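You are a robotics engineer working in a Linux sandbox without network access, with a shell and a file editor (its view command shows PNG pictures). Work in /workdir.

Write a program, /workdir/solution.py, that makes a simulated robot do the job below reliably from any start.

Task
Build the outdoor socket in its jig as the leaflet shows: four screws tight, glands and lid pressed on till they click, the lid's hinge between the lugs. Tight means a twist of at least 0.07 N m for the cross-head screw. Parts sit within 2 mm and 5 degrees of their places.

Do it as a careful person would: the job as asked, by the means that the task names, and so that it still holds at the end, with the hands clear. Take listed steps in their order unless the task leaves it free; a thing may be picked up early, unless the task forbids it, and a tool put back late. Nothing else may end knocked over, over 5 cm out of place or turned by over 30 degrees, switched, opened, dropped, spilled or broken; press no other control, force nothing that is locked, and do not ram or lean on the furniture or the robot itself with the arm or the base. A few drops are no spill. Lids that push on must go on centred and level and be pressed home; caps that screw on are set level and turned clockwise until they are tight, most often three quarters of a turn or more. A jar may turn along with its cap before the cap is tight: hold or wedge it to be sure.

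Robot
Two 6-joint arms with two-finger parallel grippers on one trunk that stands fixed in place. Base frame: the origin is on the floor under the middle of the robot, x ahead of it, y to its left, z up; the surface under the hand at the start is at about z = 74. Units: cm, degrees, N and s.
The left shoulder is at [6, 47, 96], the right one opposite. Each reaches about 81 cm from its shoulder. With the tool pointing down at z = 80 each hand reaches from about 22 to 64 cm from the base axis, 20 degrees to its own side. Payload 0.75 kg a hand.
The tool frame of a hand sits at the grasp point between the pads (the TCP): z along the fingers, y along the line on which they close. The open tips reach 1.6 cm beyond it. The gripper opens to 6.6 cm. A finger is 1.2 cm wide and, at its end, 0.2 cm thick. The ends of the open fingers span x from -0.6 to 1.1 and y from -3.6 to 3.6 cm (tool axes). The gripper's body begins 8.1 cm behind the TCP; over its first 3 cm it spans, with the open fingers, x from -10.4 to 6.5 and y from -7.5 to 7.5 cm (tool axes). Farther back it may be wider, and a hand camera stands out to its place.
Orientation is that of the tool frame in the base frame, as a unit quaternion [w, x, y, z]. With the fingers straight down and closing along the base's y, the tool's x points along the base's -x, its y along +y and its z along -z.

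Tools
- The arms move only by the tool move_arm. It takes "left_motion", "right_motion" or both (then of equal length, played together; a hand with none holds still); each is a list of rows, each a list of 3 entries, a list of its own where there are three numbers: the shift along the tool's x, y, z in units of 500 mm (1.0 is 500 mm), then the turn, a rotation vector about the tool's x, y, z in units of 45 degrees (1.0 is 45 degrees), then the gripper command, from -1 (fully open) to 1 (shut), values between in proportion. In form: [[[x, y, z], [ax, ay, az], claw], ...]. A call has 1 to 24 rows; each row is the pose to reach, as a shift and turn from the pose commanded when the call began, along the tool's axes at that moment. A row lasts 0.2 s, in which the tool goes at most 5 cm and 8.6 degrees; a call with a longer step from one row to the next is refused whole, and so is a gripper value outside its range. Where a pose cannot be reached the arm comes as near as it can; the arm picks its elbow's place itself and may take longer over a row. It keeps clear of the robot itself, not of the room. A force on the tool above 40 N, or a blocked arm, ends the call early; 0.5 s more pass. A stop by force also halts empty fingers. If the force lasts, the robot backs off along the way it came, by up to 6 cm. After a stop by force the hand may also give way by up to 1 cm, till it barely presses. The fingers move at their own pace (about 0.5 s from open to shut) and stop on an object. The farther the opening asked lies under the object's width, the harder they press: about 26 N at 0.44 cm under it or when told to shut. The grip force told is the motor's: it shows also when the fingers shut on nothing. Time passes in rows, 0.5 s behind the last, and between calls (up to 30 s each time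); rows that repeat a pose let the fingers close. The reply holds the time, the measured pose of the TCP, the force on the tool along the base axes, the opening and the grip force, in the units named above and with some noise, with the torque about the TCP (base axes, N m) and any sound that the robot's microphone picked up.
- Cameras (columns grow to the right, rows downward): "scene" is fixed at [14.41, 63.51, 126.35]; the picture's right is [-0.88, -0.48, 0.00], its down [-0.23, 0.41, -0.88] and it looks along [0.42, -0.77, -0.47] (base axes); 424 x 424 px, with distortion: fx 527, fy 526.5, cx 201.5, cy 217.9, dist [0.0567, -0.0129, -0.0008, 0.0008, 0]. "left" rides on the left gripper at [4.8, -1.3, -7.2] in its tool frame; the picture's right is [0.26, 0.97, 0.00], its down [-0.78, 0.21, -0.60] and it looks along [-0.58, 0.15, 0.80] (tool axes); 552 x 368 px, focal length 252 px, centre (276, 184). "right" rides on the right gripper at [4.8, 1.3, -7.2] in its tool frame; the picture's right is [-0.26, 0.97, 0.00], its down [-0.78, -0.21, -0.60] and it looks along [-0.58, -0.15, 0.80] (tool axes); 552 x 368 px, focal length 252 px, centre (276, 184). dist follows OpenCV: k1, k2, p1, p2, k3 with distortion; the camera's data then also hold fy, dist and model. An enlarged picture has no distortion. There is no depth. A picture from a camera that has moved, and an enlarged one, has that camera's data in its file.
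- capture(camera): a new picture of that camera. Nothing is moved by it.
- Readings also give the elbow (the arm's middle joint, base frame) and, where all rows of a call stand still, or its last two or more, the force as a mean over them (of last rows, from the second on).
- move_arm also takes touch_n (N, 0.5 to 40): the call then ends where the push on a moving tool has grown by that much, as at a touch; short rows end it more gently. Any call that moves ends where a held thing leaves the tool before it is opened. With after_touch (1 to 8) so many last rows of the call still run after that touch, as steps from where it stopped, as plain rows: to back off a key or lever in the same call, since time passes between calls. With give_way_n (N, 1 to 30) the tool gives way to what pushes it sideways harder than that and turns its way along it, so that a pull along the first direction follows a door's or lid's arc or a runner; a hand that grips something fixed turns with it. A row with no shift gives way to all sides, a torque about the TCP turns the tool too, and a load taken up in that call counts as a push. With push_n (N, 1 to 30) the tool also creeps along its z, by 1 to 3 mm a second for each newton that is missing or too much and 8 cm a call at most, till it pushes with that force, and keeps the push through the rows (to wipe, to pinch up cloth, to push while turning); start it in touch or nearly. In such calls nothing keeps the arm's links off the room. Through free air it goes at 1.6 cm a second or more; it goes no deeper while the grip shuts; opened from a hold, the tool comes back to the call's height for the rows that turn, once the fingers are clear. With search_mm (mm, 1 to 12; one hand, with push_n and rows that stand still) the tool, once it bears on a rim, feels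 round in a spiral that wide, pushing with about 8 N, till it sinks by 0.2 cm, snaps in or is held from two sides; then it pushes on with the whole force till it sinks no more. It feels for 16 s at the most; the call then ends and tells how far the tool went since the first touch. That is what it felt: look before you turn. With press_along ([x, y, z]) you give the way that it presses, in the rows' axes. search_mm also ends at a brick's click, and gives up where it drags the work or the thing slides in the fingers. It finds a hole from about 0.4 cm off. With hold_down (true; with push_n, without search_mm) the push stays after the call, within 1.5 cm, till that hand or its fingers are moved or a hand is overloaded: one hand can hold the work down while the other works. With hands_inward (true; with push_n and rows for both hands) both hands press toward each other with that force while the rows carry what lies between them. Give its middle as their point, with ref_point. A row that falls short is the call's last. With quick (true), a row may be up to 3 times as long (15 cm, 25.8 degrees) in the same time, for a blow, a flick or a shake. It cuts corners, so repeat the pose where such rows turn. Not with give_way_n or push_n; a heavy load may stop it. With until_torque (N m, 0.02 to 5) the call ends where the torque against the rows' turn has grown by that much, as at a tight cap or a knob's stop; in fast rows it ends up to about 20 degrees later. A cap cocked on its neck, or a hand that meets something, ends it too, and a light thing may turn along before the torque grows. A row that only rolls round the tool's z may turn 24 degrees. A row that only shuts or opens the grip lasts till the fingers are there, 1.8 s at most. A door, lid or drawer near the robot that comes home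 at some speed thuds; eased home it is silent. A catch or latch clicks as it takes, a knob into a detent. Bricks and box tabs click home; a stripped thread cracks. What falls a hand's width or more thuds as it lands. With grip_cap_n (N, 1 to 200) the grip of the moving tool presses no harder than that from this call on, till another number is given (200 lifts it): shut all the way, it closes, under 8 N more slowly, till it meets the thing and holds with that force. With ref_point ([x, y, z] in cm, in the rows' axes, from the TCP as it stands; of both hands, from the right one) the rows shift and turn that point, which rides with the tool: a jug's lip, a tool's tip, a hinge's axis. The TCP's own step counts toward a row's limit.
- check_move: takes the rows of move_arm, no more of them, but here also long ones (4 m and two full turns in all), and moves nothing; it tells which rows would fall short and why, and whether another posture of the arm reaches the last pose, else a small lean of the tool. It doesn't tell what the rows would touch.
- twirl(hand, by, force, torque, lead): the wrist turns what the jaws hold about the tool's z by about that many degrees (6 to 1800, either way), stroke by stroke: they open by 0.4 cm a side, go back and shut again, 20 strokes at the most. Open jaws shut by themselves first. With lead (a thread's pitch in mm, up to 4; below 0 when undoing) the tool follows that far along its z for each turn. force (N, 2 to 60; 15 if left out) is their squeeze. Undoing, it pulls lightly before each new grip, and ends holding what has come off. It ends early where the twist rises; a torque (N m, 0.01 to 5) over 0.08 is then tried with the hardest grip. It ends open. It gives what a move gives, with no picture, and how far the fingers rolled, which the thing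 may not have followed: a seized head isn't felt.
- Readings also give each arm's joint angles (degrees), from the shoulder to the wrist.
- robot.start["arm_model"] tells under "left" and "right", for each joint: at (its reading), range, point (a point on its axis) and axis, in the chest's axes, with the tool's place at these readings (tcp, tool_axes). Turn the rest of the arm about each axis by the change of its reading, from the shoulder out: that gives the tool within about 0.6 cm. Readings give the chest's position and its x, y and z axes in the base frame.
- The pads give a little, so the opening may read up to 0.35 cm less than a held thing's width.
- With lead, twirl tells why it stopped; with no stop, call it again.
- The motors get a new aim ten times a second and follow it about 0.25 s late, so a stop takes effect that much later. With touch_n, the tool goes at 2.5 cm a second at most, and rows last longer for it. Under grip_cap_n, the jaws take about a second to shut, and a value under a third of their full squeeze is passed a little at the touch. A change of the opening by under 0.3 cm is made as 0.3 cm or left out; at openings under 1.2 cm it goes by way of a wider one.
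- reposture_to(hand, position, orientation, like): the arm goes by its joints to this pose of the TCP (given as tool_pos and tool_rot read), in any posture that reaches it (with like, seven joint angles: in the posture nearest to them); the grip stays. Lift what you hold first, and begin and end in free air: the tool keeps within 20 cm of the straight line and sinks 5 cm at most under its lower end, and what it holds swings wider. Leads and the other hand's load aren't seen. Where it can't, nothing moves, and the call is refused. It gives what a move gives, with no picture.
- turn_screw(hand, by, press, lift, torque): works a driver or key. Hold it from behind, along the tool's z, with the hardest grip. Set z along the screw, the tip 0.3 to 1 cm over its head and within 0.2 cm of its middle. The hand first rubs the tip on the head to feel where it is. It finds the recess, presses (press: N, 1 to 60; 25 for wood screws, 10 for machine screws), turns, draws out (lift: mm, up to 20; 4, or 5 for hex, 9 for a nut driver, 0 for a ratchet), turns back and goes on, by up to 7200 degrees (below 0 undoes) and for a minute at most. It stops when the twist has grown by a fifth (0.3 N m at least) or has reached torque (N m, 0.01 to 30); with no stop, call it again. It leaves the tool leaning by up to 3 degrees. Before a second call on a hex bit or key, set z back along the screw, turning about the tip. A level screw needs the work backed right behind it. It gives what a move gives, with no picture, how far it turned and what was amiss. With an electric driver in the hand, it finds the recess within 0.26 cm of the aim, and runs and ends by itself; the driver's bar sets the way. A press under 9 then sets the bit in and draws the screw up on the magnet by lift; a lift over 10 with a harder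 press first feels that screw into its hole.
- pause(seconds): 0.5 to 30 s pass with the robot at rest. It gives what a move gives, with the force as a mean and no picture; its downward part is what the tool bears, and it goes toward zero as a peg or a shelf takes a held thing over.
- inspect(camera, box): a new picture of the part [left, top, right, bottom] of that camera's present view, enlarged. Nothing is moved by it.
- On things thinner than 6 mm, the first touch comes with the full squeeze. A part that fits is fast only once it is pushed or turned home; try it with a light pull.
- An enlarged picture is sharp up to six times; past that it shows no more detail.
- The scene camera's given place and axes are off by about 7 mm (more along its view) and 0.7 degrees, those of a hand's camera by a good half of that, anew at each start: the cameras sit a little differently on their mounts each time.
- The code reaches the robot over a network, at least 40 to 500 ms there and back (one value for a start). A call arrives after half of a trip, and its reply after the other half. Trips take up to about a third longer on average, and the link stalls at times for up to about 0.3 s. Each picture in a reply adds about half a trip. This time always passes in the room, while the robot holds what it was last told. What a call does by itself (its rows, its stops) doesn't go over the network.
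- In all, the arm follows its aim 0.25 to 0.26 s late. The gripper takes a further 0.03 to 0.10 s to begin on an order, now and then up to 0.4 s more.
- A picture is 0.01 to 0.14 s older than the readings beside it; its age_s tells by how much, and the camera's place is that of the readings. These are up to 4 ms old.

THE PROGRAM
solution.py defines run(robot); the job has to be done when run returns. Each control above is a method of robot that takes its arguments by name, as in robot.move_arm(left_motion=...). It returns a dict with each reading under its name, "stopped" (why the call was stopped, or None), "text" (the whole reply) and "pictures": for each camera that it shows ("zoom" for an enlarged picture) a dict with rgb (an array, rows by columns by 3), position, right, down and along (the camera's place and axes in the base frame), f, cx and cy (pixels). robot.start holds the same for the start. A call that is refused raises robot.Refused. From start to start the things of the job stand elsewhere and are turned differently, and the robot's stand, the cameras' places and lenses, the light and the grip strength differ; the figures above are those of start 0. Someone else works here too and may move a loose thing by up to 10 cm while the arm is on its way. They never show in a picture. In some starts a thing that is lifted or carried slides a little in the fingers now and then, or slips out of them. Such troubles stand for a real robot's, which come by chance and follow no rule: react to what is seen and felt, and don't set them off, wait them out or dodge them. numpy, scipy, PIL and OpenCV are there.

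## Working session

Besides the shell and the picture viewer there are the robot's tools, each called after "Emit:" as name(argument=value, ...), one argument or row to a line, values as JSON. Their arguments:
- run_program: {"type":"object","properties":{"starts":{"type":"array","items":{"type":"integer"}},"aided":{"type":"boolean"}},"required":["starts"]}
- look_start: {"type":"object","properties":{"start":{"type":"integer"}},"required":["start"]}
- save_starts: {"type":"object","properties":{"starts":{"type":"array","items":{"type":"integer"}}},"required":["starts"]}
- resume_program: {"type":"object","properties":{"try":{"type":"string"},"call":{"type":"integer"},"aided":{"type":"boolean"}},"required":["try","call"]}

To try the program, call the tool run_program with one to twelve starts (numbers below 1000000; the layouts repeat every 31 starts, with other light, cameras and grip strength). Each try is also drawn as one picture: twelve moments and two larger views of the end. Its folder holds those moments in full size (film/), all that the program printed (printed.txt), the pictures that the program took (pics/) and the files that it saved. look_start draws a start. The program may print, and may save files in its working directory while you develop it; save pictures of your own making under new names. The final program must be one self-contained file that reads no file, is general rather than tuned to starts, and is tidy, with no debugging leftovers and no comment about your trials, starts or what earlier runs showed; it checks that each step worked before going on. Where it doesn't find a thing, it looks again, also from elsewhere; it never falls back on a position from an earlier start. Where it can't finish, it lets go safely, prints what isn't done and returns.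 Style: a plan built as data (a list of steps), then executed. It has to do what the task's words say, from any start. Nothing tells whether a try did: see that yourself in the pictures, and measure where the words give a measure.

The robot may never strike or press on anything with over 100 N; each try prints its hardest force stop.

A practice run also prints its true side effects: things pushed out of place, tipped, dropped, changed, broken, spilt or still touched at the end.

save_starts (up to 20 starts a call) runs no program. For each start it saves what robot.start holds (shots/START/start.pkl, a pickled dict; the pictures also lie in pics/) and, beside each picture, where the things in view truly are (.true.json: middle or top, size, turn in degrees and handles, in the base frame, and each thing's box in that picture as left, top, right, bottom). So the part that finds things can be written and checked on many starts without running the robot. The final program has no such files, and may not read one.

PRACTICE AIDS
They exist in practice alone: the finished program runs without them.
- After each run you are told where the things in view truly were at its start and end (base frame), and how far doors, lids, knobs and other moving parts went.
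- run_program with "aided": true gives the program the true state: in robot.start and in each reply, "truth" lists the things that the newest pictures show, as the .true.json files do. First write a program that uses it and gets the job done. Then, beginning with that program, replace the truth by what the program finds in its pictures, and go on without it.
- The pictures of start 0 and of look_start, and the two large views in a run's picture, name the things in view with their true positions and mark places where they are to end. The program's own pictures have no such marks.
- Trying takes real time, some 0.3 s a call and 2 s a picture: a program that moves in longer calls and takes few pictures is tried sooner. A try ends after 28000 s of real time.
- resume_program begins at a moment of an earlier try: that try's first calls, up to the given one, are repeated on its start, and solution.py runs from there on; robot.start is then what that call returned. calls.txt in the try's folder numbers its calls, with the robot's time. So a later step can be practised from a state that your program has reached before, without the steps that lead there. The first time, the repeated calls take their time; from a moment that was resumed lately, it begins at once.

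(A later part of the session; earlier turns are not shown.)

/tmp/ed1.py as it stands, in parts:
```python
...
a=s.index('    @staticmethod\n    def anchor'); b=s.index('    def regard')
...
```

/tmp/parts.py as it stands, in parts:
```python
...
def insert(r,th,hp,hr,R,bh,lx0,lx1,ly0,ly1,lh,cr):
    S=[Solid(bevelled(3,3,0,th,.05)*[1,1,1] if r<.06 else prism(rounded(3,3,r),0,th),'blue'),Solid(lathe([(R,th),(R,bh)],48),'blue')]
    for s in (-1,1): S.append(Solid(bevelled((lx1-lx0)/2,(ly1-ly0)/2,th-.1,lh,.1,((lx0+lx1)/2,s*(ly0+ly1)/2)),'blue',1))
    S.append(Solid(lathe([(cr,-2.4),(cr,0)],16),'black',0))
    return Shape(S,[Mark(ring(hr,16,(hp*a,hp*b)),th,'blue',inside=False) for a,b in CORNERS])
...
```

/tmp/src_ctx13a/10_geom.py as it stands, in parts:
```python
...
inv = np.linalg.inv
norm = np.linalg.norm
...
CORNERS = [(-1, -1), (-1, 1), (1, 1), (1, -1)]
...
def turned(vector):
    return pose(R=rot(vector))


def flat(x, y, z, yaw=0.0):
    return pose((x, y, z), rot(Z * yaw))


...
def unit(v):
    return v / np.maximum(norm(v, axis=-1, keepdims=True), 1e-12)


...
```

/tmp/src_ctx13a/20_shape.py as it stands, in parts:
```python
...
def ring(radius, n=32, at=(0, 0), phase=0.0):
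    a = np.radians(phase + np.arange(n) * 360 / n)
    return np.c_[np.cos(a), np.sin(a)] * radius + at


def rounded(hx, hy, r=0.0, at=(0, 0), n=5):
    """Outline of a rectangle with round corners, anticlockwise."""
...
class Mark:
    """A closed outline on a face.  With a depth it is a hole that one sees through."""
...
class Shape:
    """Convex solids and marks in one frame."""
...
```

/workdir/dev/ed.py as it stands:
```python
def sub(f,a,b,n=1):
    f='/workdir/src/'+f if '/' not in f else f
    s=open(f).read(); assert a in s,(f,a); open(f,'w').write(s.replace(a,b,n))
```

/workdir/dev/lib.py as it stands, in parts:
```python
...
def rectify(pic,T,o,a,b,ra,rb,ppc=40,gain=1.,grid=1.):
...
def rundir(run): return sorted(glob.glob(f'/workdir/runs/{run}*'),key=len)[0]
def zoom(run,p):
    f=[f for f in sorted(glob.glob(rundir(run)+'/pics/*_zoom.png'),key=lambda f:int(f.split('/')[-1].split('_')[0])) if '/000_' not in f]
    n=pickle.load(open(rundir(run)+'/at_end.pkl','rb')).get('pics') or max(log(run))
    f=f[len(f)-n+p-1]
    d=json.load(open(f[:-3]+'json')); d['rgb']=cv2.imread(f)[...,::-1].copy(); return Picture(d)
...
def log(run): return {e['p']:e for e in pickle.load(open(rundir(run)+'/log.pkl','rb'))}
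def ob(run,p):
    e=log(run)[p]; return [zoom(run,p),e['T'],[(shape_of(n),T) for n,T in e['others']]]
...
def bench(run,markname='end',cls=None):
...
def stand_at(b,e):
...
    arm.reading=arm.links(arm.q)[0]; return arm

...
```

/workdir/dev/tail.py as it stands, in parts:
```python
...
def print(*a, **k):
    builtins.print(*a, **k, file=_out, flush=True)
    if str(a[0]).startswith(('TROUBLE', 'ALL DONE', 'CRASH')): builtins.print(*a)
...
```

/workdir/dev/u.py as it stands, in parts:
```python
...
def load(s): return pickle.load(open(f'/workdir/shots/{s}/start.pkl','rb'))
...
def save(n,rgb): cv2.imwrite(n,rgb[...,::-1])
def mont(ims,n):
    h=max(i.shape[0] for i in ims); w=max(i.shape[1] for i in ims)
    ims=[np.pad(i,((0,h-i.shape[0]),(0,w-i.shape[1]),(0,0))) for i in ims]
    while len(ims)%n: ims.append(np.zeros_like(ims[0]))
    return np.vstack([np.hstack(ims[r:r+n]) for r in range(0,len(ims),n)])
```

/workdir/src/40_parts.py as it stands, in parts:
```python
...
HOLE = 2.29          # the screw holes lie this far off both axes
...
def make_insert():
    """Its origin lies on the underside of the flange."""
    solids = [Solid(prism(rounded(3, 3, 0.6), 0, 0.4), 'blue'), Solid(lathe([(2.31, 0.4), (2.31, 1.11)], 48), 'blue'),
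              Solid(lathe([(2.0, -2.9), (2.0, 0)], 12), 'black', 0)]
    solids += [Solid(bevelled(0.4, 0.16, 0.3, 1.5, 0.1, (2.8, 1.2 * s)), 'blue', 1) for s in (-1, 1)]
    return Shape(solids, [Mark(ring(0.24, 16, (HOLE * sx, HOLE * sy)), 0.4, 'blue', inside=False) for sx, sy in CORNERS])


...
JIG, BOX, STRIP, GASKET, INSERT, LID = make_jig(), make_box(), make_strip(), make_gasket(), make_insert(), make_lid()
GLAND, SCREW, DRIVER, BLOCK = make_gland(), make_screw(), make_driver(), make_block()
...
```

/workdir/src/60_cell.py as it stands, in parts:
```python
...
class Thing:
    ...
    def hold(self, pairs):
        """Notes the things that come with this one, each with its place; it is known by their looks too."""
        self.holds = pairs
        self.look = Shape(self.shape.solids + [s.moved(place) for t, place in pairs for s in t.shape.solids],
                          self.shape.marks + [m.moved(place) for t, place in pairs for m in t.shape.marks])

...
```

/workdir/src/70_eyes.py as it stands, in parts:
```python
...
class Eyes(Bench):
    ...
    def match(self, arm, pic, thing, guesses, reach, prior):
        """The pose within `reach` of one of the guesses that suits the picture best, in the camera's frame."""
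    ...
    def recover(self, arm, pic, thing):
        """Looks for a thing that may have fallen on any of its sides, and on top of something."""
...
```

View /tmp/a.png

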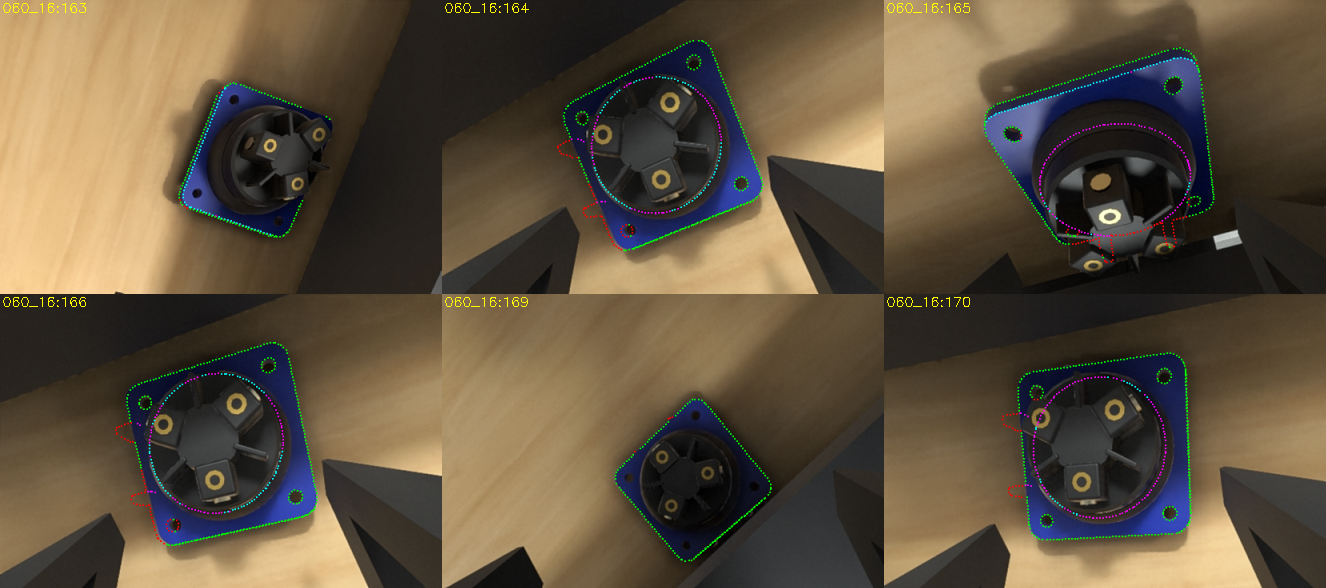

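```bash
cd /workdir; cat src/30_vision.py src/20_shape.py | cut -c1-170
```

```text
# ---------------------------------------------------------------- vision

class Picture:
    """One picture, with the camera's pose as the robot reads it."""

    def __init__(self, data):
        self.rgb = data['rgb']
        self.f, self.centre = float(data['f']), np.array([data['cx'], data['cy']], float) - 0.5
        axes = np.c_[data['right'], data['down'], data['along']]
        self.T = pose(data['position'], Rotation.from_matrix(axes).as_matrix())
        self.size = np.array(self.rgb.shape[1::-1])
        self.smooth = cv2.GaussianBlur(self.rgb.astype(np.float32), (0, 0), 0.8)

    def pixels(self, points):
        """Pixels of points that are given in the camera's frame."""
        return points[..., :2] / np.maximum(points[..., 2:], 0.1) * self.f + self.centre

    def rays(self, pixels):
        d = (np.asarray(pixels, float) - self.centre) / self.f
        return np.concatenate([d, np.ones_like(d[..., :1])], -1)

    def holds(self, pixels, margin=3):
        return np.all((pixels >= margin) & (pixels < self.size - 1 - margin), -1)

    def off_bench(self, pixels):
        """Which pixels show the room behind the bench, or its wood at so flat an angle that it glares."""
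        d = unit(self.rays(pixels)) @ self.T[:3, :3].T
        far = self.T[0, 3] + d[:, 0] * (self.T[2, 3] - TABLE) / np.maximum(-d[:, 2], 0.01)
        return (d[:, 2] > -0.25) | (far > BACK)

    def colours(self, pixels):
        pixels = pixels.astype(np.float32)
        return cv2.remap(self.smooth, pixels[..., 0], pixels[..., 1], cv2.INTER_LINEAR,
                         borderMode=cv2.BORDER_REPLICATE)


def cast(scene, rays):
    """Depth, material and number of the shape that each ray of the camera meets."""
    depth = np.full(len(rays), np.inf)
    material = np.full(len(rays), MATERIAL['wood'])
    owner = np.full(len(rays), -1)
    for i, (shape, T) in enumerate(scene):
        back = inv(T)
        d, m = shape.cast(back[:3, 3], rays @ back[:3, :3].T)
        near = d < depth
        depth[near], material[near], owner[near] = d[near], m[near], i
    return depth, material, owner


def along_edges(pic, T, a, b, spacing):
    """Evenly spaced points on the segments a-b, and the segment that each lies on."""
    length = norm(pic.pixels(apply(T, a)) - pic.pixels(apply(T, b)), axis=1)
    length = np.minimum(length, 1500) * (np.minimum(apply(T, a)[:, 2], apply(T, b)[:, 2]) > 1)
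    ends = np.cumsum(length)
    s = np.arange(spacing / 2, ends[-1] if len(ends) else 0, spacing)
    i = np.searchsorted(ends, s)
    return b[i] + (a[i] - b[i]) * ((ends[i] - s) / length[i])[:, None], i


class Outline:
    """The edges that a shape at pose T (camera frame) shows among other shapes."""

    def __init__(self, pic, shape, T, others=(), spacing=4.0):
        eye = inv(T)[:3, 3]
        rows = [np.zeros((0, 14))]
        for piece in shape.solids + shape.marks:
            a, b, out, extra = piece.edges(eye)
            if len(a):
                sunk = extra[:, None] * piece.up if isinstance(piece, Mark) else np.zeros_like(a)
                kind = np.full(len(a), 2) if isinstance(piece, Mark) else extra
                rows.append(np.c_[a, b, out, sunk, kind, np.full(len(a), piece.material)])
        rows = np.vstack(rows)
        top, i = along_edges(pic, T, rows[:, 0:3], rows[:, 3:6], spacing)
        seen = pic.holds(pic.pixels(apply(T, top)))
        top, rows = top[seen], rows[i[seen]]
        self.P, self.D = top - rows[:, 9:12], unit(rows[:, 3:6] - rows[:, 0:3])
        kind, material = rows[:, 12].astype(int), rows[:, 13].astype(int)
        u, n = self.project(pic, T)
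        outward = pic.pixels(apply(T, self.P + 0.01 * rows[:, 6:9])) - u
        self.D[np.sum(outward * n, 1) < 0] *= -1
        n = self.project(pic, T)[1]
        C = apply(T, top)
        u, z, count = pic.pixels(C), C[:, 2], len(C)
        scene = [(shape, T)] + list(others)
        depth, met, owner = cast(scene, pic.rays(np.vstack([u - 1.2 * n, u + 1.2 * n])))
        d_in, d_out, m_in, m_out = depth[:count], depth[count:], met[:count], met[count:]
        slack = 0.03 + 5 * z / pic.f
        grazed = (owner[:count] == 0) & (kind == 0) & (m_in == material)
        free = np.minimum(d_in + 3 * grazed, d_out) > z - slack
        own = (d_in < z + 6 * slack) & (owner[:count] == 0)
        m_in = np.where(kind == 2, material, m_in)
        differs = (m_in != m_out) | (kind == 2)
        mine = (m_in <= m_out) | (kind == 2)
        known = differs & ~(np.isinf(d_out) & pic.off_bench(u) & (kind != 2))
        self.look = np.where(mine[:, None], LOOK[m_in], -LOOK[m_out]) * known[:, None]
        keep = free & ((kind == 2) | own & (differs | (kind == 1) | (d_out > z + 0.25 + slack)))
        dark = (MATERIAL['black'], MATERIAL['slate'])
        keep &= ~(np.isin(m_in, dark) & np.isin(m_out, dark) & (kind != 2))
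        keep &= ~((kind == 1) & (m_in != material))
        if others:
            wide = cast(others, pic.rays(np.vstack([u - 5 * n, u + 5 * n])))[0].reshape(2, -1)
            keep &= wide.min(0) > z - 0.6
        self.P, self.D, self.look = self.P[keep], self.D[keep], self.look[keep]
        self.signed = self.look.any(1)

    def project(self, pic, T):
        """Pixels of the points, and the edges' outward normals there."""
        u = pic.pixels(apply(T, self.P))
        t = unit(pic.pixels(apply(T, self.P + 0.01 * self.D)) - u)
        return u, np.c_[t[:, 1], -t[:, 0]]

    def slopes(self, pic, T, pivot):
        """How far each point moves along its normal per cm and per degree about the pivot."""
        u, n = self.project(pic, T)
        C = apply(T, self.P)
        g = np.c_[n, -np.sum(n * C[:, :2], 1) / C[:, 2]] * (pic.f / C[:, 2:])
        g = g @ T[:3, :3]
        return np.c_[g, np.radians(np.cross(self.P - pivot, g))]

    def search(self, pic, T, reach):
        """Edges of the picture across each point: their offsets and how well they suit."""
        u, n = self.project(pic, T)
        s = np.arange(-reach - 3, reach + 4)
        t = np.c_[-n[:, 1], n[:, 0]]
        line = u[:, None] + s[:, None] * n[:, None]
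        c = sum(pic.colours(line + k * t[:, None]) for k in (-1.5, 0, 1.5)) / 3
        step = np.log(c[:, :-4] + 10) - np.log(c[:, 4:] + 10)
        slope = c[:, 1:-3] - c[:, 3:-1]
        plain = np.where(self.signed[:, None], 0.25, 0.6) * norm(step, axis=2) / 1.7
        suits = np.einsum('nsk,nk->ns', step, self.look)
        suits = np.where(self.signed[:, None], np.maximum(suits, plain * 0.6), plain)
        g = norm(slope, axis=2)
        left, mid, right = g[:, :-2], g[:, 1:-1], g[:, 2:]
        peak = (mid >= left) & (mid > right)
        offset = s[3:-3] + np.where(peak, 0.5 * (left - right) / np.minimum(left - 2 * mid + right, -1e-6), 0)
        suits = suits[:, 1:-1] ** 2
        return u, n, offset, peak * suits / (suits + 0.15 ** 2) * pic.holds(line[:, 3:-3], 1)


class Fit:
    """A pose in the camera's frame, with the share of the outline that the picture bears out."""

    def __init__(self, T, score=0.0, count=0, info=None, evidence=-np.inf):
        self.T, self.score, self.count, self.shown, self.evidence = T, score, count, 1.0, evidence
        self.info = np.zeros((6, 6)) if info is None else info


def spread(across, along, tilt, yaw, up=Z):
    """Prior weights for a pose that is known to so many cm and degrees across and along its own direction `up`."""
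    axis = np.outer(up, up)
    return (np.kron(np.diag([across ** -2.0, tilt ** -2.0]), np.eye(3) - axis) +
            np.kron(np.diag([along ** -2.0, yaw ** -2.0]), axis))


def blur(covariance):
    """By how many cm a pose with that covariance is uncertain."""
    return math.sqrt(np.linalg.eigvalsh(covariance[:3, :3])[-1])


def refine(pic, shape, T, others=(), prior=None, mean=None, widths=(5, 2.5, 1.2, 0.8), spacing=4.0):
    """Moves a pose till the shape's outline lies on the picture's edges."""
    prior = spread(1, 1, 5, 8) if prior is None else prior
    mean = T if mean is None else mean
    fit = Fit(T)
    haze = np.hypot(0.4, 0.008 * pic.f / max(apply(T, shape.centre)[2], 3))
    for width in widths:
        outline = Outline(pic, shape, T, others, spacing)
        if len(outline.P) < 8:
            return Fit(T)
        trust = 60 / (60 + len(outline.P) * spacing / 4) / (haze + 0.3 * width) ** 2
        for _ in range(2):
            _, _, offset, weight = outline.search(pic, T, int(2.5 * width + 2))
            J = outline.slopes(pic, T, np.zeros(3))
            away, d = untwist(inv(mean) @ T), np.zeros(6)
            for _ in range(6):
                near = weight * np.exp(-0.5 * ((offset - (J @ d)[:, None]) / width) ** 2)
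                total = near.sum(1)
                w = trust * total / (total + 0.25)
                aim = np.sum(near * offset, 1) / np.maximum(total, 1e-9)
                info = (J.T * w) @ J
                d = np.linalg.solve(info + prior, (J.T * w) @ aim - prior @ away)
            T = T @ twist(d)
        share, borne = np.where(outline.signed, 1.0, 0.3), np.minimum(near.max(1) * 1.3, 1)
        fit = Fit(T, float(borne @ share / share.sum()), len(J), info, np.sum(borne - 0.35))
    return fit


def sweep(pic, shape, guesses, reach, others=(), grain=2.0, keep=1):
    """Slides each guessed pose across the picture, shrunk by `grain`, by up to `reach` pixels.

    Gives the best ones, each as it looks there and as it was turned in the guess.
    """
    small = cv2.resize(pic.smooth, None, fx=1 / grain, fy=1 / grain, interpolation=cv2.INTER_AREA)
    small = cv2.GaussianBlur(np.log(small + 10), (0, 0), 0.8)
    gx, gy = (cv2.Sobel(small, cv2.CV_32F, *d) / 3 for d in ((1, 0), (0, 1)))
    k = int(np.ceil(reach / grain))
    maps, found = {}, []

    def response(look, sector):
        if (look, sector) not in maps:
            a = sector * np.pi / 8
            g = -(gx * np.cos(a) + gy * np.sin(a)), gx * np.sin(a) - gy * np.cos(a)
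            across, along = (v @ np.float32(look) if any(look) else norm(v, axis=2) * 0.35 for v in g)
            v = np.maximum(across - 0.8 * np.abs(along), 0) ** 2
            maps[look, sector] = np.pad(v / (v + 0.12 ** 2), k + 1)
        return maps[look, sector]

    for T in guesses:
        outline = Outline(pic, shape, T, others, 3.0 * grain)
        if len(outline.P) < 8:
            continue
        u, n = outline.project(pic, T)
        u = np.clip((u + 0.5) / grain, 0, np.array(small.shape[1::-1]) - 1).astype(int) + 1
        sectors = np.round(np.arctan2(n[:, 1], n[:, 0]) * 8 / np.pi).astype(int) % 16
        share = np.where(outline.signed, 1.0, 0.3)
        total = np.zeros((2 * k + 1, 2 * k + 1), np.float32)
        for (i, j), look, sector, w in zip(u, outline.look.tolist(), sectors, share):
            total += w * response(tuple(look), sector)[j:j + 2 * k + 1, i:i + 2 * k + 1]
        centre = apply(T, shape.centre)
        for _ in range(math.ceil(keep / len(guesses))):
            j, i = np.unravel_index(total.argmax(), total.shape)
            ray = pic.rays(pic.pixels(centre) + np.array([i - k, j - k]) * grain)
            slid = pose(R=swing(centre, ray)) @ T
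            found.append((total[j, i] / (share.sum() + 5), slid, pose(slid[:3, 3], T)))
            total[max(j - 5, 0):j + 6, max(i - 5, 0):i + 6] = 0
    return [f[1:] for f in sorted(found, key=lambda f: -f[0])[:keep]]


# ---------------------------------------------------------------- shapes

# Where two materials meet, the one that comes first here tells the edge's look:
# weights of log red, green and blue that give a higher sum on its side.
LOOKS = {
    'blue': (-0.7, 0.0, 0.7), 'red': (0.7, -0.7, 0.0), 'yellow': (0.3, 0.3, -0.6), 'brass': (0.7, 0.0, -0.7),
    'hole': (0.0, -0.3, -0.7), 'black': (-0.6, -0.4, 0.0), 'white': (-0.5, 0.0, 1.2),
    'bright': (0.0, 0.3, 0.7), 'slate': (-0.9, -0.2, 0.2), 'steel': (-0.7, 0.0, 1.1),
    'brown': (1.0, -3.0, 1.8), 'wood': (0.0, 0.0, 0.0), 'plain': (0.0, 0.0, 0.0),
}
MATERIAL = {name: i for i, name in enumerate(LOOKS)}
LOOK = np.array(list(LOOKS.values()), np.float32)


def ring(radius, n=32, at=(0, 0), phase=0.0):
    a = np.radians(phase + np.arange(n) * 360 / n)
    return np.c_[np.cos(a), np.sin(a)] * radius + at


def rounded(hx, hy, r=0.0, at=(0, 0), n=5):
    """Outline of a rectangle with round corners, anticlockwise."""
    out = []
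    for k, (sx, sy) in enumerate([(1, 1), (-1, 1), (-1, -1), (1, -1)]):
        a = np.radians(90 * k + np.linspace(0, 90, n if r else 1))
        out.append(np.c_[sx * (hx - r) + r * np.cos(a), sy * (hy - r) + r * np.sin(a)])
    return np.vstack(out) + at


def at_height(outline, z):
    return np.c_[outline, np.full(len(outline), z)]


def prism(outline, z0, z1):
    return np.vstack([at_height(outline, z0), at_height(outline, z1)])


def lathe(profile, n=32, at=(0, 0)):
    return np.vstack([at_height(ring(r, n, at), z) for r, z in profile])


def bevelled(hx, hy, z0, z1, r, at=(0, 0)):
    """A block with all of its edges rounded."""
    out = []
    for a in np.radians([0, 30, 60, 85]):
        cut, rise = r * (1 - np.cos(a)), r * (1 - np.sin(a))
        out.append(prism(rounded(hx - cut, hy - cut, r - cut, at, 4), z0 + rise, z1 - rise))
    return np.vstack(out)


class Solid:
    """A convex piece of a shape.  `show`: 0 only hides, 1 gives its outline, 2 creases too."""

    def __init__(self, points, material, show=2):
        hull = ConvexHull(points)
        self.points = hull.points[hull.vertices]
        self.material, self.show = MATERIAL[material], show
        eq = hull.equations
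        self.planes = eq[np.unique(eq.round(5), axis=0, return_index=True)[1]]
        face, k = np.nonzero(hull.neighbors > np.arange(len(eq))[:, None])
        other = hull.neighbors[face, k]
        bend = np.sum(eq[face, :3] * eq[other, :3], 1)
        keep = bend < 0.99999
        face, k, other = face[keep], k[keep], other[keep]
        self.a = hull.points[hull.simplices[face, (k + 1) % 3]]
        self.b = hull.points[hull.simplices[face, (k + 2) % 3]]
        self.faces = eq[face], eq[other]
        self.sharp = bend[keep] < 0.6

    def moved(self, T):
        return Solid(apply(T, self.points), list(LOOKS)[self.material], self.show)

    def edges(self, eye):
        """Ends of the edges that may show, a direction across each, and its being a crease."""
        one, two = (f[:, :3] @ eye + f[:, 3] > 0 for f in self.faces)
        crease = one & two & self.sharp & (self.show > 1)
        keep = ((one != two) | crease) & (self.show > 0)
        out = np.where(crease[:, None], self.faces[0][:, :3] - self.faces[1][:, :3],
                       self.faces[0][:, :3] + self.faces[1][:, :3])
        return self.a[keep], self.b[keep], out[keep], crease[keep]


class Mark:
    """A closed outline on a face.  With a depth it is a hole that one sees through."""

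    def __init__(self, outline, z, material, frame=None, depth=0.0, inside=True):
        frame = np.eye(4) if frame is None else frame
        self.a = apply(frame, at_height(outline, z))
        self.b = np.roll(self.a, -1, 0)
        self.up = frame[:3, 2]
        self.out = unit(np.cross(self.b - self.a, self.up))
        self.material, self.depth, self.inside = MATERIAL[material], depth, inside

    def moved(self, T):
        mark, R = copy.copy(self), T[:3, :3].T
        mark.a, mark.b, mark.up, mark.out = apply(T, self.a), apply(T, self.b), self.up @ R, self.out @ R
        return mark

    def edges(self, eye):
        """Ends of the edges, the direction away from the material, and how far each is sunk."""
        sight = unit(eye - self.a)
        rise = sight @ self.up
        far_wall = (np.sum(sight * self.out, 1) < 0) * self.depth
        keep = rise > 0.3
        if self.depth:
            centre = self.a.mean(0)
            shift = (sight / np.maximum(rise, 0.1)[:, None] - self.up) * self.depth
            moved = self.a + np.where(far_wall[:, None] > 0, shift, -shift)
            keep &= norm(moved - centre, axis=1) < norm(self.a - centre, axis=1)
        out = self.out if self.inside else -self.out
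        return self.a[keep], self.b[keep], out[keep], far_wall[keep]


class Shape:
    """Convex solids and marks in one frame."""

    def __init__(self, solids, marks=()):
        self.solids, self.marks = list(solids), list(marks)
        self.points = np.vstack([s.points for s in self.solids])
        self.low, self.high = self.points.min(0), self.points.max(0)
        self.centre = (self.low + self.high) / 2
        self.planes = np.vstack([s.planes for s in self.solids]).astype(np.float32)
        self.first = np.cumsum([0] + [len(s.planes) for s in self.solids])[:-1]
        self.materials = np.array([s.material for s in self.solids])
        for s in self.solids:
            for one, two in (s.faces, s.faces[::-1]):
                s.sharp &= self.distance((s.a + s.b) / 2 + 0.03 * one[:, :3] - 0.02 * two[:, :3]) > 0

    def cast(self, eye, rays):
        """For each ray eye + t * ray: the first t at which it hits, and the material there."""
        height = self.planes[:, :3] @ eye.astype(np.float32) + self.planes[:, 3]
        rate = self.planes[:, :3] @ rays.T.astype(np.float32)
        rate[rate == 0] = 1e-9
        t = -height[:, None] / rate
        enter = np.maximum.reduceat(np.where(rate < 0, t, -np.inf), self.first)
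        leave = np.minimum.reduceat(np.where(rate > 0, t, np.inf), self.first)
        enter[(enter >= leave) | (enter < 0)] = np.inf
        return enter.min(0), self.materials[enter.argmin(0)]

    def distance(self, points):
        """How far outside the points are (a lower bound near corners; below 0 inside)."""
        height = self.planes[:, :3] @ points.T.astype(np.float32) + self.planes[:, 3:]
        return np.maximum.reduceat(height, self.first).min(0)
```

```bash
cd /workdir; cat dev/lib.py | head -80; cat dev/vv.py; python3 dev/vv.py 3 0.8 060_16:134 060_16:135 060_16:139 060_16:145 060_16:151 060_16:152
```

```text
import glob,sys
sys.path.insert(0,'/workdir/dev')
from u import save,mont,load,truth
import pickle,json,time
import os
for _f in sorted(glob.glob('/workdir/src/*.py')):
    if os.path.basename(_f)<os.environ.get('UPTO','89'): exec(compile(open(_f).read(),_f,'exec'))
np.set_printoptions(suppress=True,linewidth=200,precision=3)
def picfile(run,i):
    f=glob.glob(f'/workdir/runs/{run:03d}_*/pics/{i:03d}_*.png')[0]
    d=json.load(open(f[:-3]+'json')); d['rgb']=cv2.imread(f)[...,::-1].copy(); return Picture(d)
def draw(pic,items,k=2,crop=True,gain=1.0):
    im=cv2.resize(np.clip(pic.rgb*float(gain),0,255).astype(np.uint8),None,fx=k,fy=k,interpolation=cv2.INTER_CUBIC); us=[]
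    for i,(sh,T) in enumerate(items):
        o=Outline(pic,sh,T,[x for j,x in enumerate(items) if j!=i],3.0)
        if not len(o.P): continue
        u,n,off,w=o.search(pic,T,3); g=(w*np.exp(-.5*(off/1.)**2)).max(1)
        if i==0: us=u
        for p,q,sg in zip(u,g,o.signed):
            c=((0,255,0) if sg else (0,255,255)) if q>.3 else ((255,0,0) if sg else (255,0,255))
            x,y=np.round((p+.5)*k-.5).astype(int); im[max(y,0):y+2,max(x,0):x+2]=c
    if crop and len(us):
        a=np.maximum((us.min(0)-15)*k,0).astype(int); b=((us.max(0)+15)*k).astype(int); im=im[a[1]:b[1],a[0]:b[0]]
    return im
def tune(make,par,free,obs,iters=6,widths=(3,1.5,1),step=0.01,verbose=True,prior=None):
    "obs: list of [pic,T,others]; refines poses and the shape's parameters together"
    for it in range(iters):
        wd=widths[min(it*len(widths)//iters,len(widths)-1)]
        sh=make(**par); H=np.eye(len(free))/0.3**2; b=np.zeros(len(free))
        shp=[make(**{**par,k:par[k]+step}) for k in free]; sc=[]
        from scipy.spatial import cKDTree
        for ob in obs:
            pic=ob[0]; f=refine(pic,sh,ob[1],ob[2],widths=(wd,),prior=prior); ob[1]=T=f.T; sc.append(f.score)
            o=Outline(pic,sh,T,ob[2],2.0); u,n,off,w=o.search(pic,T,int(2.5*wd+2))
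            near=w*np.exp(-.5*(off/wd)**2); tot=near.sum(1); r=(near*off).sum(1)/np.maximum(tot,1e-9); W=tot/(tot+.25)
            J=o.slopes(pic,T,np.zeros(3)); K=[]
            for s2 in shp:
                o2=Outline(pic,s2,T,ob[2],2.0); u2,n2=o2.project(pic,T)
                dd,ii=cKDTree(np.c_[u2,n2*6]).query(np.c_[u,n*6])
                K.append(np.where(dd<2.5,np.sum((u2[ii]-u)*unit(n+n2[ii]),1)/step,0))
            K=np.array(K).T; A=(J.T*W)@J+(np.eye(6)*1e-3 if prior is None else prior); B=(J.T*W)@K; Ai=inv(A)
            H+=(K.T*W)@K-B.T@Ai@B; b+=(K.T*W)@r-B.T@Ai@((J.T*W)@r)
        d=np.linalg.solve(H,b)
        for k,x in zip(free,d): par[k]+=float(np.clip(x,-.15,.15))
    if verbose: print({k:round(v,3) for k,v in par.items()},'\n sd',np.sqrt(np.diag(inv(H))),'\n scores',np.round(sc,2))
    return par
def rectify(pic,T,o,a,b,ra,rb,ppc=40,gain=1.,grid=1.):
    "plane o+a*s+b*t in the frame T (camera frame); s to the right, t upward"
    s=np.arange(ra[0],ra[1],1/ppc); t=np.arange(rb[1],rb[0],-1/ppc); S,Tt=np.meshgrid(s,t)
    u=pic.pixels(apply(T,np.array(o)+S[...,None]*np.array(a)+Tt[...,None]*np.array(b))).astype(np.float32)
    im=np.clip(cv2.remap(pic.rgb,u[...,0],u[...,1],cv2.INTER_CUBIC)*float(gain),0,255).astype(np.uint8)
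    for x in np.arange(np.ceil(ra[0]/grid)*grid,ra[1],grid):
        i=int(round((x-ra[0])*ppc)); im[::4,min(i,im.shape[1]-1)]=(255,0,0) if abs(x)<1e-6 else (0,255,0); cv2.putText(im,f'{x:g}',(i+1,10),0,.35,(255,255,0))
    for y in np.arange(np.ceil(rb[0]/grid)*grid,rb[1],grid):
        j=int(round((rb[1]-y)*ppc)); im[min(j,im.shape[0]-1),::4]=(255,0,0) if abs(y)<1e-6 else (0,255,0); cv2.putText(im,f'{y:g}',(0,j-1),0,.35,(255,255,0))
    return im
def rundir(run): return sorted(glob.glob(f'/workdir/runs/{run}*'),key=len)[0]
def zoom(run,p):
    f=[f for f in sorted(glob.glob(rundir(run)+'/pics/*_zoom.png'),key=lambda f:int(f.split('/')[-1].split('_')[0])) if '/000_' not in f]
    n=pickle.load(open(rundir(run)+'/at_end.pkl','rb')).get('pics') or max(log(run))
    f=f[len(f)-n+p-1]
    d=json.load(open(f[:-3]+'json')); d['rgb']=cv2.imread(f)[...,::-1].copy(); return Picture(d)
SH={'jig':'JIG','stand':'STAND','electric driver':'DRIVER','box':'BOX','insert':'INSERT','lid':'LID','gasket':'GASKET','terminal strip':'STRIP','right gland':'GLAND','left gland':'GLAND','tool block':'BLOCK','hole in the tool block':'BORE','gasket rest':'REST'}
def shape_of(n): return make_fingers(n) if not isinstance(n,str) else SCREW_HOLE if n=='screw hole' else SCREW if 'screw' in n else globals()[SH[n]]
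def log(run): return {e['p']:e for e in pickle.load(open(rundir(run)+'/log.pkl','rb'))}
def ob(run,p):
    e=log(run)[p]; return [zoom(run,p),e['T'],[(shape_of(n),T) for n,T in e['others']]]
class Rb: pass
def bench(run,markname='end',cls=None):
    d=pickle.load(open(rundir(run)+'/at_%s.pkl'%markname,'rb')); r=Rb(); r.start=d['start']; r.n=0
    for v in r.start['pictures'].values(): v['rgb']=np.zeros((368,552,3),np.uint8)
    b=(cls or Job)(r)
    for a,s in zip(b.arms,d['arms']):
        a.__dict__.update(s); a.held=None if s['held'] is None else b.things[s['held']]
    for t,s in zip(b.things,d['things']):
        t.__dict__.update(s); t.hold([(b.things[i],T) for i,T in s['holds']])
    return b
def stand_at(b,e):
    arm=getattr(b,e['side']); arm.errors,arm.covariance,arm.q,arm.camera=e['errors'].copy(),e['P'],e['q'],e['camera']
    arm.reading=arm.links(arm.q)[0]; return arm
# usage: vv.py ncol scale RUN:p[r] ...
import sys; sys.path.insert(0,'/workdir/dev')
from lib import *
ims=[]; k=float(sys.argv[2])
for a in sys.argv[3:]:
    run,q=a.split(':'); run=run.replace('_','_start') if 'start' not in run else run
    L=log(run); p=int(q.rstrip('r')); pic=zoom(run,p); im=pic.rgb.copy()
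    if not q.endswith('r') and p in L:
        o=ob(run,p); O=Outline(pic,look_of(L[p]),o[1],o[2],4.0)
        if len(O.P):
            u,n,off,w=O.search(pic,o[1],3); g=(w*np.exp(-.5*(off/1.2)**2)).max(1)
            for c,v,sg in zip(u,g,O.signed):
                x,y=np.round(c).astype(int); im[max(y,0):y+2,max(x,0):x+2]=((0,255,0) if sg else (0,255,255)) if v>.3 else ((255,0,0) if sg else (255,0,255))
    if k!=1: im=cv2.resize(im,None,fx=k,fy=k,interpolation=cv2.INTER_AREA if k<1 else cv2.INTER_CUBIC)
    cv2.putText(im,a,(2,12),0,.45,(255,255,0),1); ims.append(im)
save('/tmp/a.png',mont(ims,int(sys.argv[1])))
```

View /tmp/a.png

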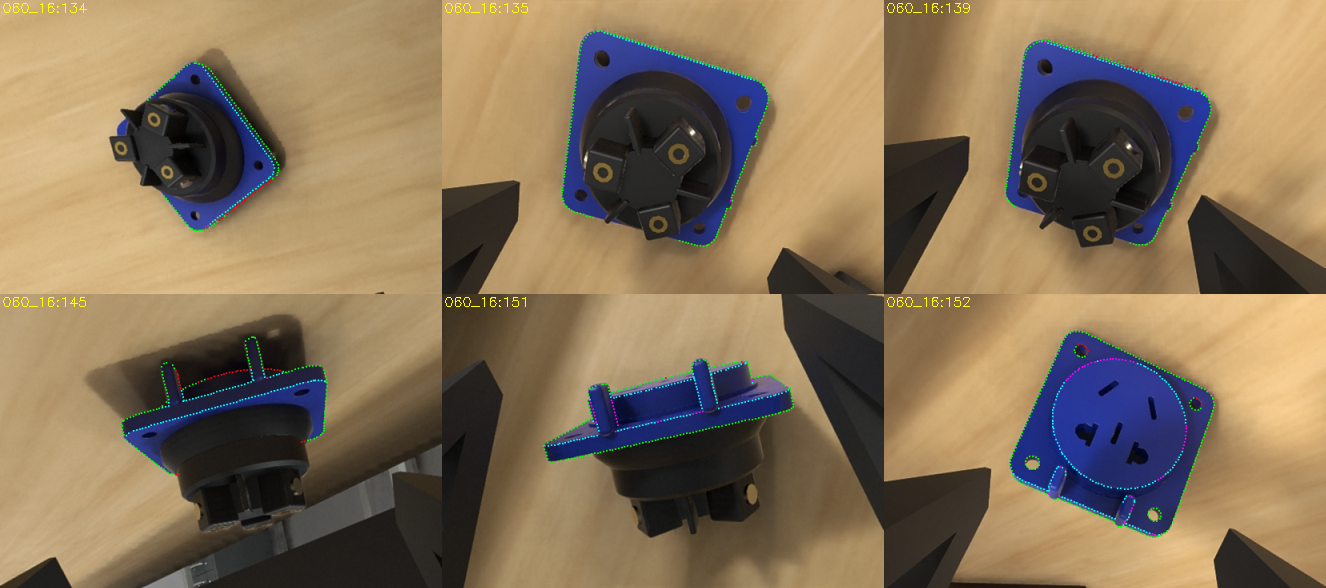

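```bash
cd /workdir; export OMP_NUM_THREADS=1 OPENBLAS_NUM_THREADS=1; cat > /tmp/t.py <<'E'
import sys; sys.path.insert(0,'/workdir/dev')
from lib import *
ims=[]
for p in (134,135,136,139,140,141):
    pic,T,o=ob('060_start16',p)
    ims.append(rectify(pic,T,(0,0,-2.9),X,-Y,(-3.2,3.2),(-3.2,3.2),60,2.0))
save('/tmp/a.png',mont(ims,3))
E
python3 /tmp/t.py
```

```text
(no output)
```

View /tmp/a.png

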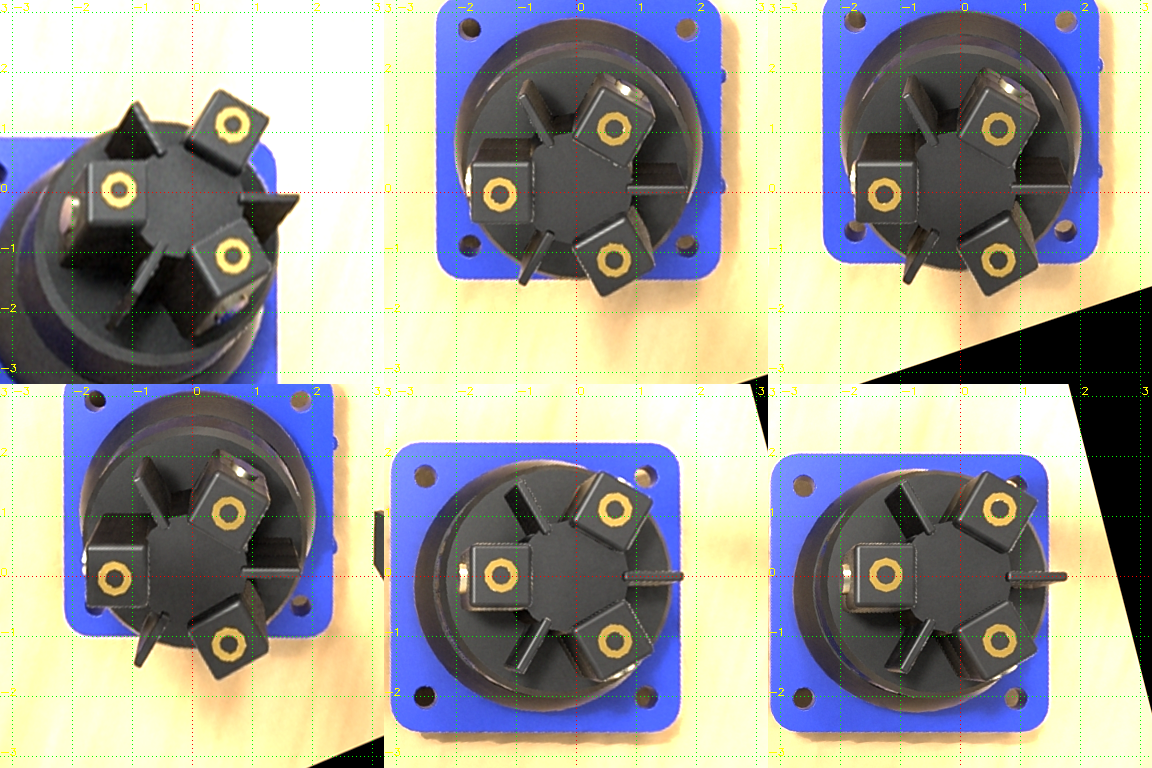

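```bash
cd /workdir; export OMP_NUM_THREADS=1 OPENBLAS_NUM_THREADS=1; cat > /tmp/t.py <<'E'
import sys; sys.path.insert(0,'/workdir/dev')
from lib import *
ims=[]
for r,p in (('060_start16',131),('060_start16',154),('060_start16',160)):
    pic,T,o=ob(r,p)
    ims.append(rectify(pic,T,(0,0,1.11),X,Y,(-2,2),(-2,2),110,2.0,0.5))
save('/tmp/a.png',mont(ims,3))
E
python3 /tmp/t.py
```

```text
(no output)
```

View /tmp/a.png

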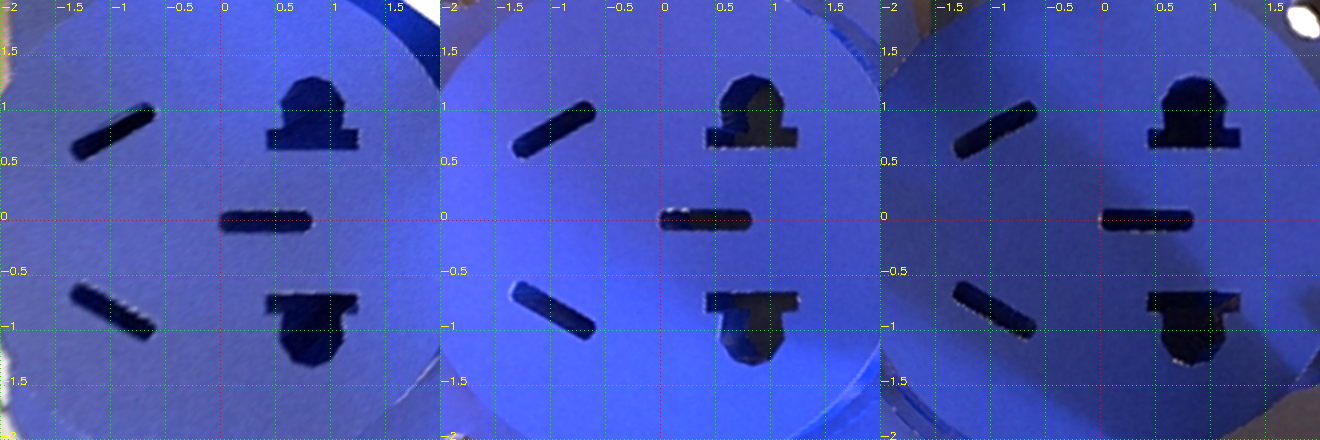

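```bash
cd /workdir; export OMP_NUM_THREADS=1 OPENBLAS_NUM_THREADS=1; cp -r src /tmp/src_ctx14a; python3 - <<'E'
import sys; sys.path.insert(0,'dev')
from ed import sub
sub('src/40_parts.py',"""    return Shape(solids, [Mark(ring(0.24, 16, (HOLE * sx, HOLE * sy)), 0.4, 'blue', inside=False) for sx, sy in CORNERS])
""","""    marks = [Mark(ring(0.24, 16, (HOLE * sx, HOLE * sy)), 0.4, 'blue', inside=False) for sx, sy in CORNERS]
    marks += [Mark(rounded(0.42, 0.1, 0.09), 1.11, 'hole', flat(x, y, 0, yaw))
              for x, y, yaw in ((0.42, 0, 0), (-0.965, 0.815, 30), (-0.965, -0.815, -30))]
    marks += [Mark(ring(0.28, 16, at), 2.9, 'brass', turned(X * 180)) for at in ring(1.26, 3, phase=60)]
    return Shape(solids, marks)
""")
E
sed -n 80,140p dev/lib.py
cat > dev/t_rec2.py <<'E'
# re-rank all recover() hypotheses logged in runs
import sys; sys.path.insert(0,'/workdir/dev')
from lib import *
for run in sys.argv[1:]:
    try: L=pickle.load(open(rundir(run)+'/log.pkl','rb'))
    except Exception: continue
    b=bench(run); by={}
    for e in L:
        if len(e['guesses'])>3 and abs(e['reach']-1-0.3*next((t.radius for t in b.things if t.name==e['name']),0))<1e-3: by.setdefault(e['p'],[]).append(e)
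    for p,es in by.items():
        if os.environ.get('ONLY','') not in es[0]['name']: continue
        pic=zoom(run,p); out=[]
        for e in es:
            arm=stand_at(b,e); t=next(t for t in b.things if t.name==e['name']); t.hold([])
            b.around=lambda *a:[(shape_of(n),T) for n,T in e['others']]
            f=b.match(arm,pic,t,e['guesses'],e['reach'],e['prior']); out.append('%.2f n%3d e%4.0f'%(f.score,f.count,f.evidence))
        print(run,p,e['name'],' | '.join(out))
E
ONLY=insert python3 dev/t_rec2.py 060_start16
```

```text
    arm.reading=arm.links(arm.q)[0]; return arm

def look_of(e):
    sh=shape_of(e['name']); H=e.get('holds',[])
    return Shape(sh.solids+[s.moved(T) for n,T in H for s in shape_of(n).solids],sh.marks+[s.moved(T) for n,T in H for s in shape_of(n).marks])
def why(b,part,poses,seated,arms=None,show=25):
    rows=[]
    for arm in arms or b.arms:
      for T in poses:
        for g in part.grips:
            drop,lift,op=(g.drop,part.lift,g.loose) if seated else (0,3.,g.opening)
            q=arm.solve(T@pose(Z*drop)@g.T,np.array([0,0,0,0,60,0]),spare=2)
            if q is None: continue
            ab=arm.solve(T@pose(Z*lift)@g.T,q,spare=2)
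            B=b.balls(arm,q,op,False); gaps={t.name:round(float(b.room(B,[t],False)),2) for t in b.placed(part)}; gaps['table']=round(float(b.room(B,[],False)),2)
            k=min(gaps,key=gaps.get)
            if gaps[k]>=gaps['table']: k='table/back'
            rows.append((min(gaps.values()),arm.side[0],g.lean,'F' if g.flipped else 'n',(T@g.T)[:3,2].round(2),(T@g.T)[:3,1].round(2),k,q.round(0),None if ab is None else round(np.abs(ab-q).max())))
    for r in sorted(rows,key=lambda r:-r[0])[:show]: print(*r)
060_start16 134 insert 0.59 n554 e  87 | 0.26 n604 e -57 | 0.25 n609 e -70 | 0.27 n238 e -22 | 0.26 n586 e -52 | 0.85 n297 e 144
060_start16 157 insert 0.21 n483 e -75 | 0.87 n399 e 185 | 0.86 n400 e 184 | 0.86 n400 e 185 | 0.87 n399 e 185 | 0.25 n265 e -27
060_start16 163 insert 0.69 n555 e 146 | 0.28 n580 e -38 | 0.31 n561 e -25 | 0.38 n209 e   4 | 0.33 n604 e  -8 | 0.95 n300 e 174
060_start16 169 insert 0.78 n524 e 191 | 0.39 n242 e  -1 | 0.53 n368 e  40 | 0.42 n393 e  17 | 0.39 n382 e  11 | 0.94 n285 e 167
060_start16 175 insert 0.79 n523 e 198 | 0.38 n241 e  -2 | 0.36 n389 e  -1 | 0.41 n402 e  21 | 0.39 n391 e  13 | 0.96 n286 e 175
060_start16 180 insert 0.77 n527 e 186 | 0.39 n244 e  -2 | 0.53 n370 e  43 | 0.42 n401 e  24 | 0.39 n388 e  14 | 0.97 n287 e 175
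060_start16 185 insert 0.78 n524 e 191 | 0.34 n377 e -13 | 0.52 n377 e  42 | 0.43 n395 e  18 | 0.39 n375 e   3 | 0.96 n290 e 176
```

```bash
cd /workdir; export OMP_NUM_THREADS=1 OPENBLAS_NUM_THREADS=1; cat > /tmp/t.py <<'E'
import sys; sys.path.insert(0,'/workdir/dev')
from lib import *
R={'box':BOX,'insert':INSERT,'lid':LID,'terminal strip':STRIP,'gland':GLAND,'screw':SCREW,'gasket':GASKET}
for d in sorted(glob.glob('/workdir/runs/0[456]*_start*')):
    try: L=pickle.load(open(d+'/log.pkl','rb'))
    except Exception: continue
    by={}
    for e in L:
        sh=next((s for k,s in R.items() if k in e['name']),None)
        if sh and len(e['guesses'])>0 and abs(e['reach']-1-0.3*norm(sh.points-sh.centre,axis=1).max())<1e-3: by.setdefault(e['p'],[]).append(e)
    for p,es in by.items():
        s=sorted(e['score'] for e in es)
        if len(s)>1 and s[-2]>0.55 : print(d[14:],p,es[0]['name'],' | '.join('%.2f n%3d'%(e['score'],e.get('count',0)) for e in es))
E
python3 /tmp/t.py
```

```text
057_start11 42 terminal strip 0.91 n  0 | 0.62 n  0 | 0.82 n  0 | 0.85 n  0
057_start2 27 box 0.96 n  0 | 0.83 n  0 | 0.90 n  0 | 0.99 n  0
057_start29 68 terminal strip 0.92 n  0 | 0.73 n  0 | 0.50 n  0 | 0.86 n  0
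058_start16 22 box 0.38 n  0 | 0.81 n  0 | 0.87 n  0 | 0.85 n  0
058_start16 27 box 0.32 n  0 | 0.95 n  0 | 0.95 n  0 | 0.70 n  0
058_start16 31 box 0.31 n  0 | 0.98 n  0 | 1.00 n  0 | 0.72 n  0
058_start20 65 right gland 0.75 n  0 | 0.54 n  0 | 0.87 n  0
058_start20 71 right gland 0.79 n  0 | 0.50 n  0 | 0.85 n  0
058_start20 77 right gland 0.67 n  0 | 0.53 n  0 | 0.79 n  0
058_start20 81 right gland 0.76 n  0 | 0.48 n  0 | 0.85 n  0
058_start20 85 right gland 0.75 n  0 | 0.45 n  0 | 0.84 n  0
058_start20 150 insert 0.78 n  0 | 0.56 n  0 | 0.56 n  0 | 0.57 n  0 | 0.56 n  0 | 0.95 n  0
058_start20 154 insert 0.75 n  0 | 0.42 n  0 | 0.44 n  0 | 0.37 n  0 | 0.39 n  0 | 0.63 n  0
058_start20 157 insert 0.74 n  0 | 0.47 n  0 | 0.51 n  0 | 0.51 n  0 | 0.51 n  0 | 0.95 n  0
058_start20 163 insert 0.77 n  0 | 0.40 n  0 | 0.43 n  0 | 0.51 n  0 | 0.38 n  0 | 0.90 n  0
058_start20 166 insert 0.73 n  0 | 0.48 n  0 | 0.50 n  0 | 0.51 n  0 | 0.52 n  0 | 0.94 n  0
058_start20 170 insert 0.77 n  0 | 0.52 n  0 | 0.49 n  0 | 0.45 n  0 | 0.49 n  0 | 0.98 n  0
059_start19 40 terminal strip 0.33 n335 | 0.97 n240 | 0.74 n102 | 0.88 n172
060_start11 111 insert 0.95 n439 | 0.31 n299 | 0.31 n278 | 0.35 n332 | 0.30 n275 | 0.95 n224
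060_start16 134 insert 0.66 n506 | 0.27 n548 | 0.26 n561 | 0.27 n238 | 0.28 n552 | 0.82 n247
060_start16 157 insert 0.22 n431 | 0.85 n365 | 0.85 n367 | 0.85 n366 | 0.85 n367 | 0.32 n221
060_start16 163 insert 0.76 n502 | 0.35 n529 | 0.27 n501 | 0.38 n209 | 0.35 n553 | 0.94 n256
060_start16 169 insert 0.86 n471 | 0.38 n339 | 0.57 n333 | 0.42 n368 | 0.46 n355 | 0.93 n232
060_start16 175 insert 0.87 n469 | 0.38 n343 | 0.57 n334 | 0.43 n367 | 0.43 n369 | 0.96 n197
060_start16 180 insert 0.86 n471 | 0.38 n342 | 0.45 n364 | 0.46 n363 | 0.45 n359 | 0.96 n198
060_start16 185 insert 0.85 n471 | 0.37 n335 | 0.58 n335 | 0.44 n373 | 0.45 n358 | 0.96 n197
060_start2 79 left gland 0.30 n 27 | 0.90 n 19 | 1.00 n  8
060_start2 93 left gland 0.41 n144 | 0.76 n107 | 0.55 n106
060_start20 109 insert 0.38 n368 | 0.90 n318 | 0.91 n318 | 0.92 n312 | 0.91 n315 | 0.75 n164
060_start25 23 box 0.95 n711 | 0.85 n306 | 0.85 n307 | 0.98 n432
060_start25 43 box 0.28 n641 | 0.75 n188 | 0.72 n189 | 0.32 n422
060_start25 53 box 0.17 n369 | 0.58 n482 | 0.57 n483 | 0.65 n380
060_start28 295 screw 1 1.00 n  8 | 1.00 n 11
060_start29 160 left gland 0.88 n255 | 0.47 n165 | 0.74 n251
```

```bash
cd /workdir; export OMP_NUM_THREADS=1 OPENBLAS_NUM_THREADS=1; cat > /tmp/t.py <<'E'
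import sys; sys.path.insert(0,'/workdir/dev')
from lib import *
ims=[]
for p in (135,140,141):
    pic,T,o=ob('060_start16',p)
    ims.append(rectify(pic,T,(0,0,0),X,-Y,(-3.2,3.2),(-3.2,3.2),65,1.5,0.5))
for p in (145,151,150):
    pic,T,o=ob('060_start16',p); e=unit(inv(T)[:3,3]*(1,1,0))
    ims.append(rectify(pic,T,(0,0,0),np.cross(Z,e),Z,(-3.2,3.2),(-3.2,3.2),65,2,0.5))
save('/tmp/a.png',mont(ims,3))
E
python3 /tmp/t.py
```

```text
(no output)
```

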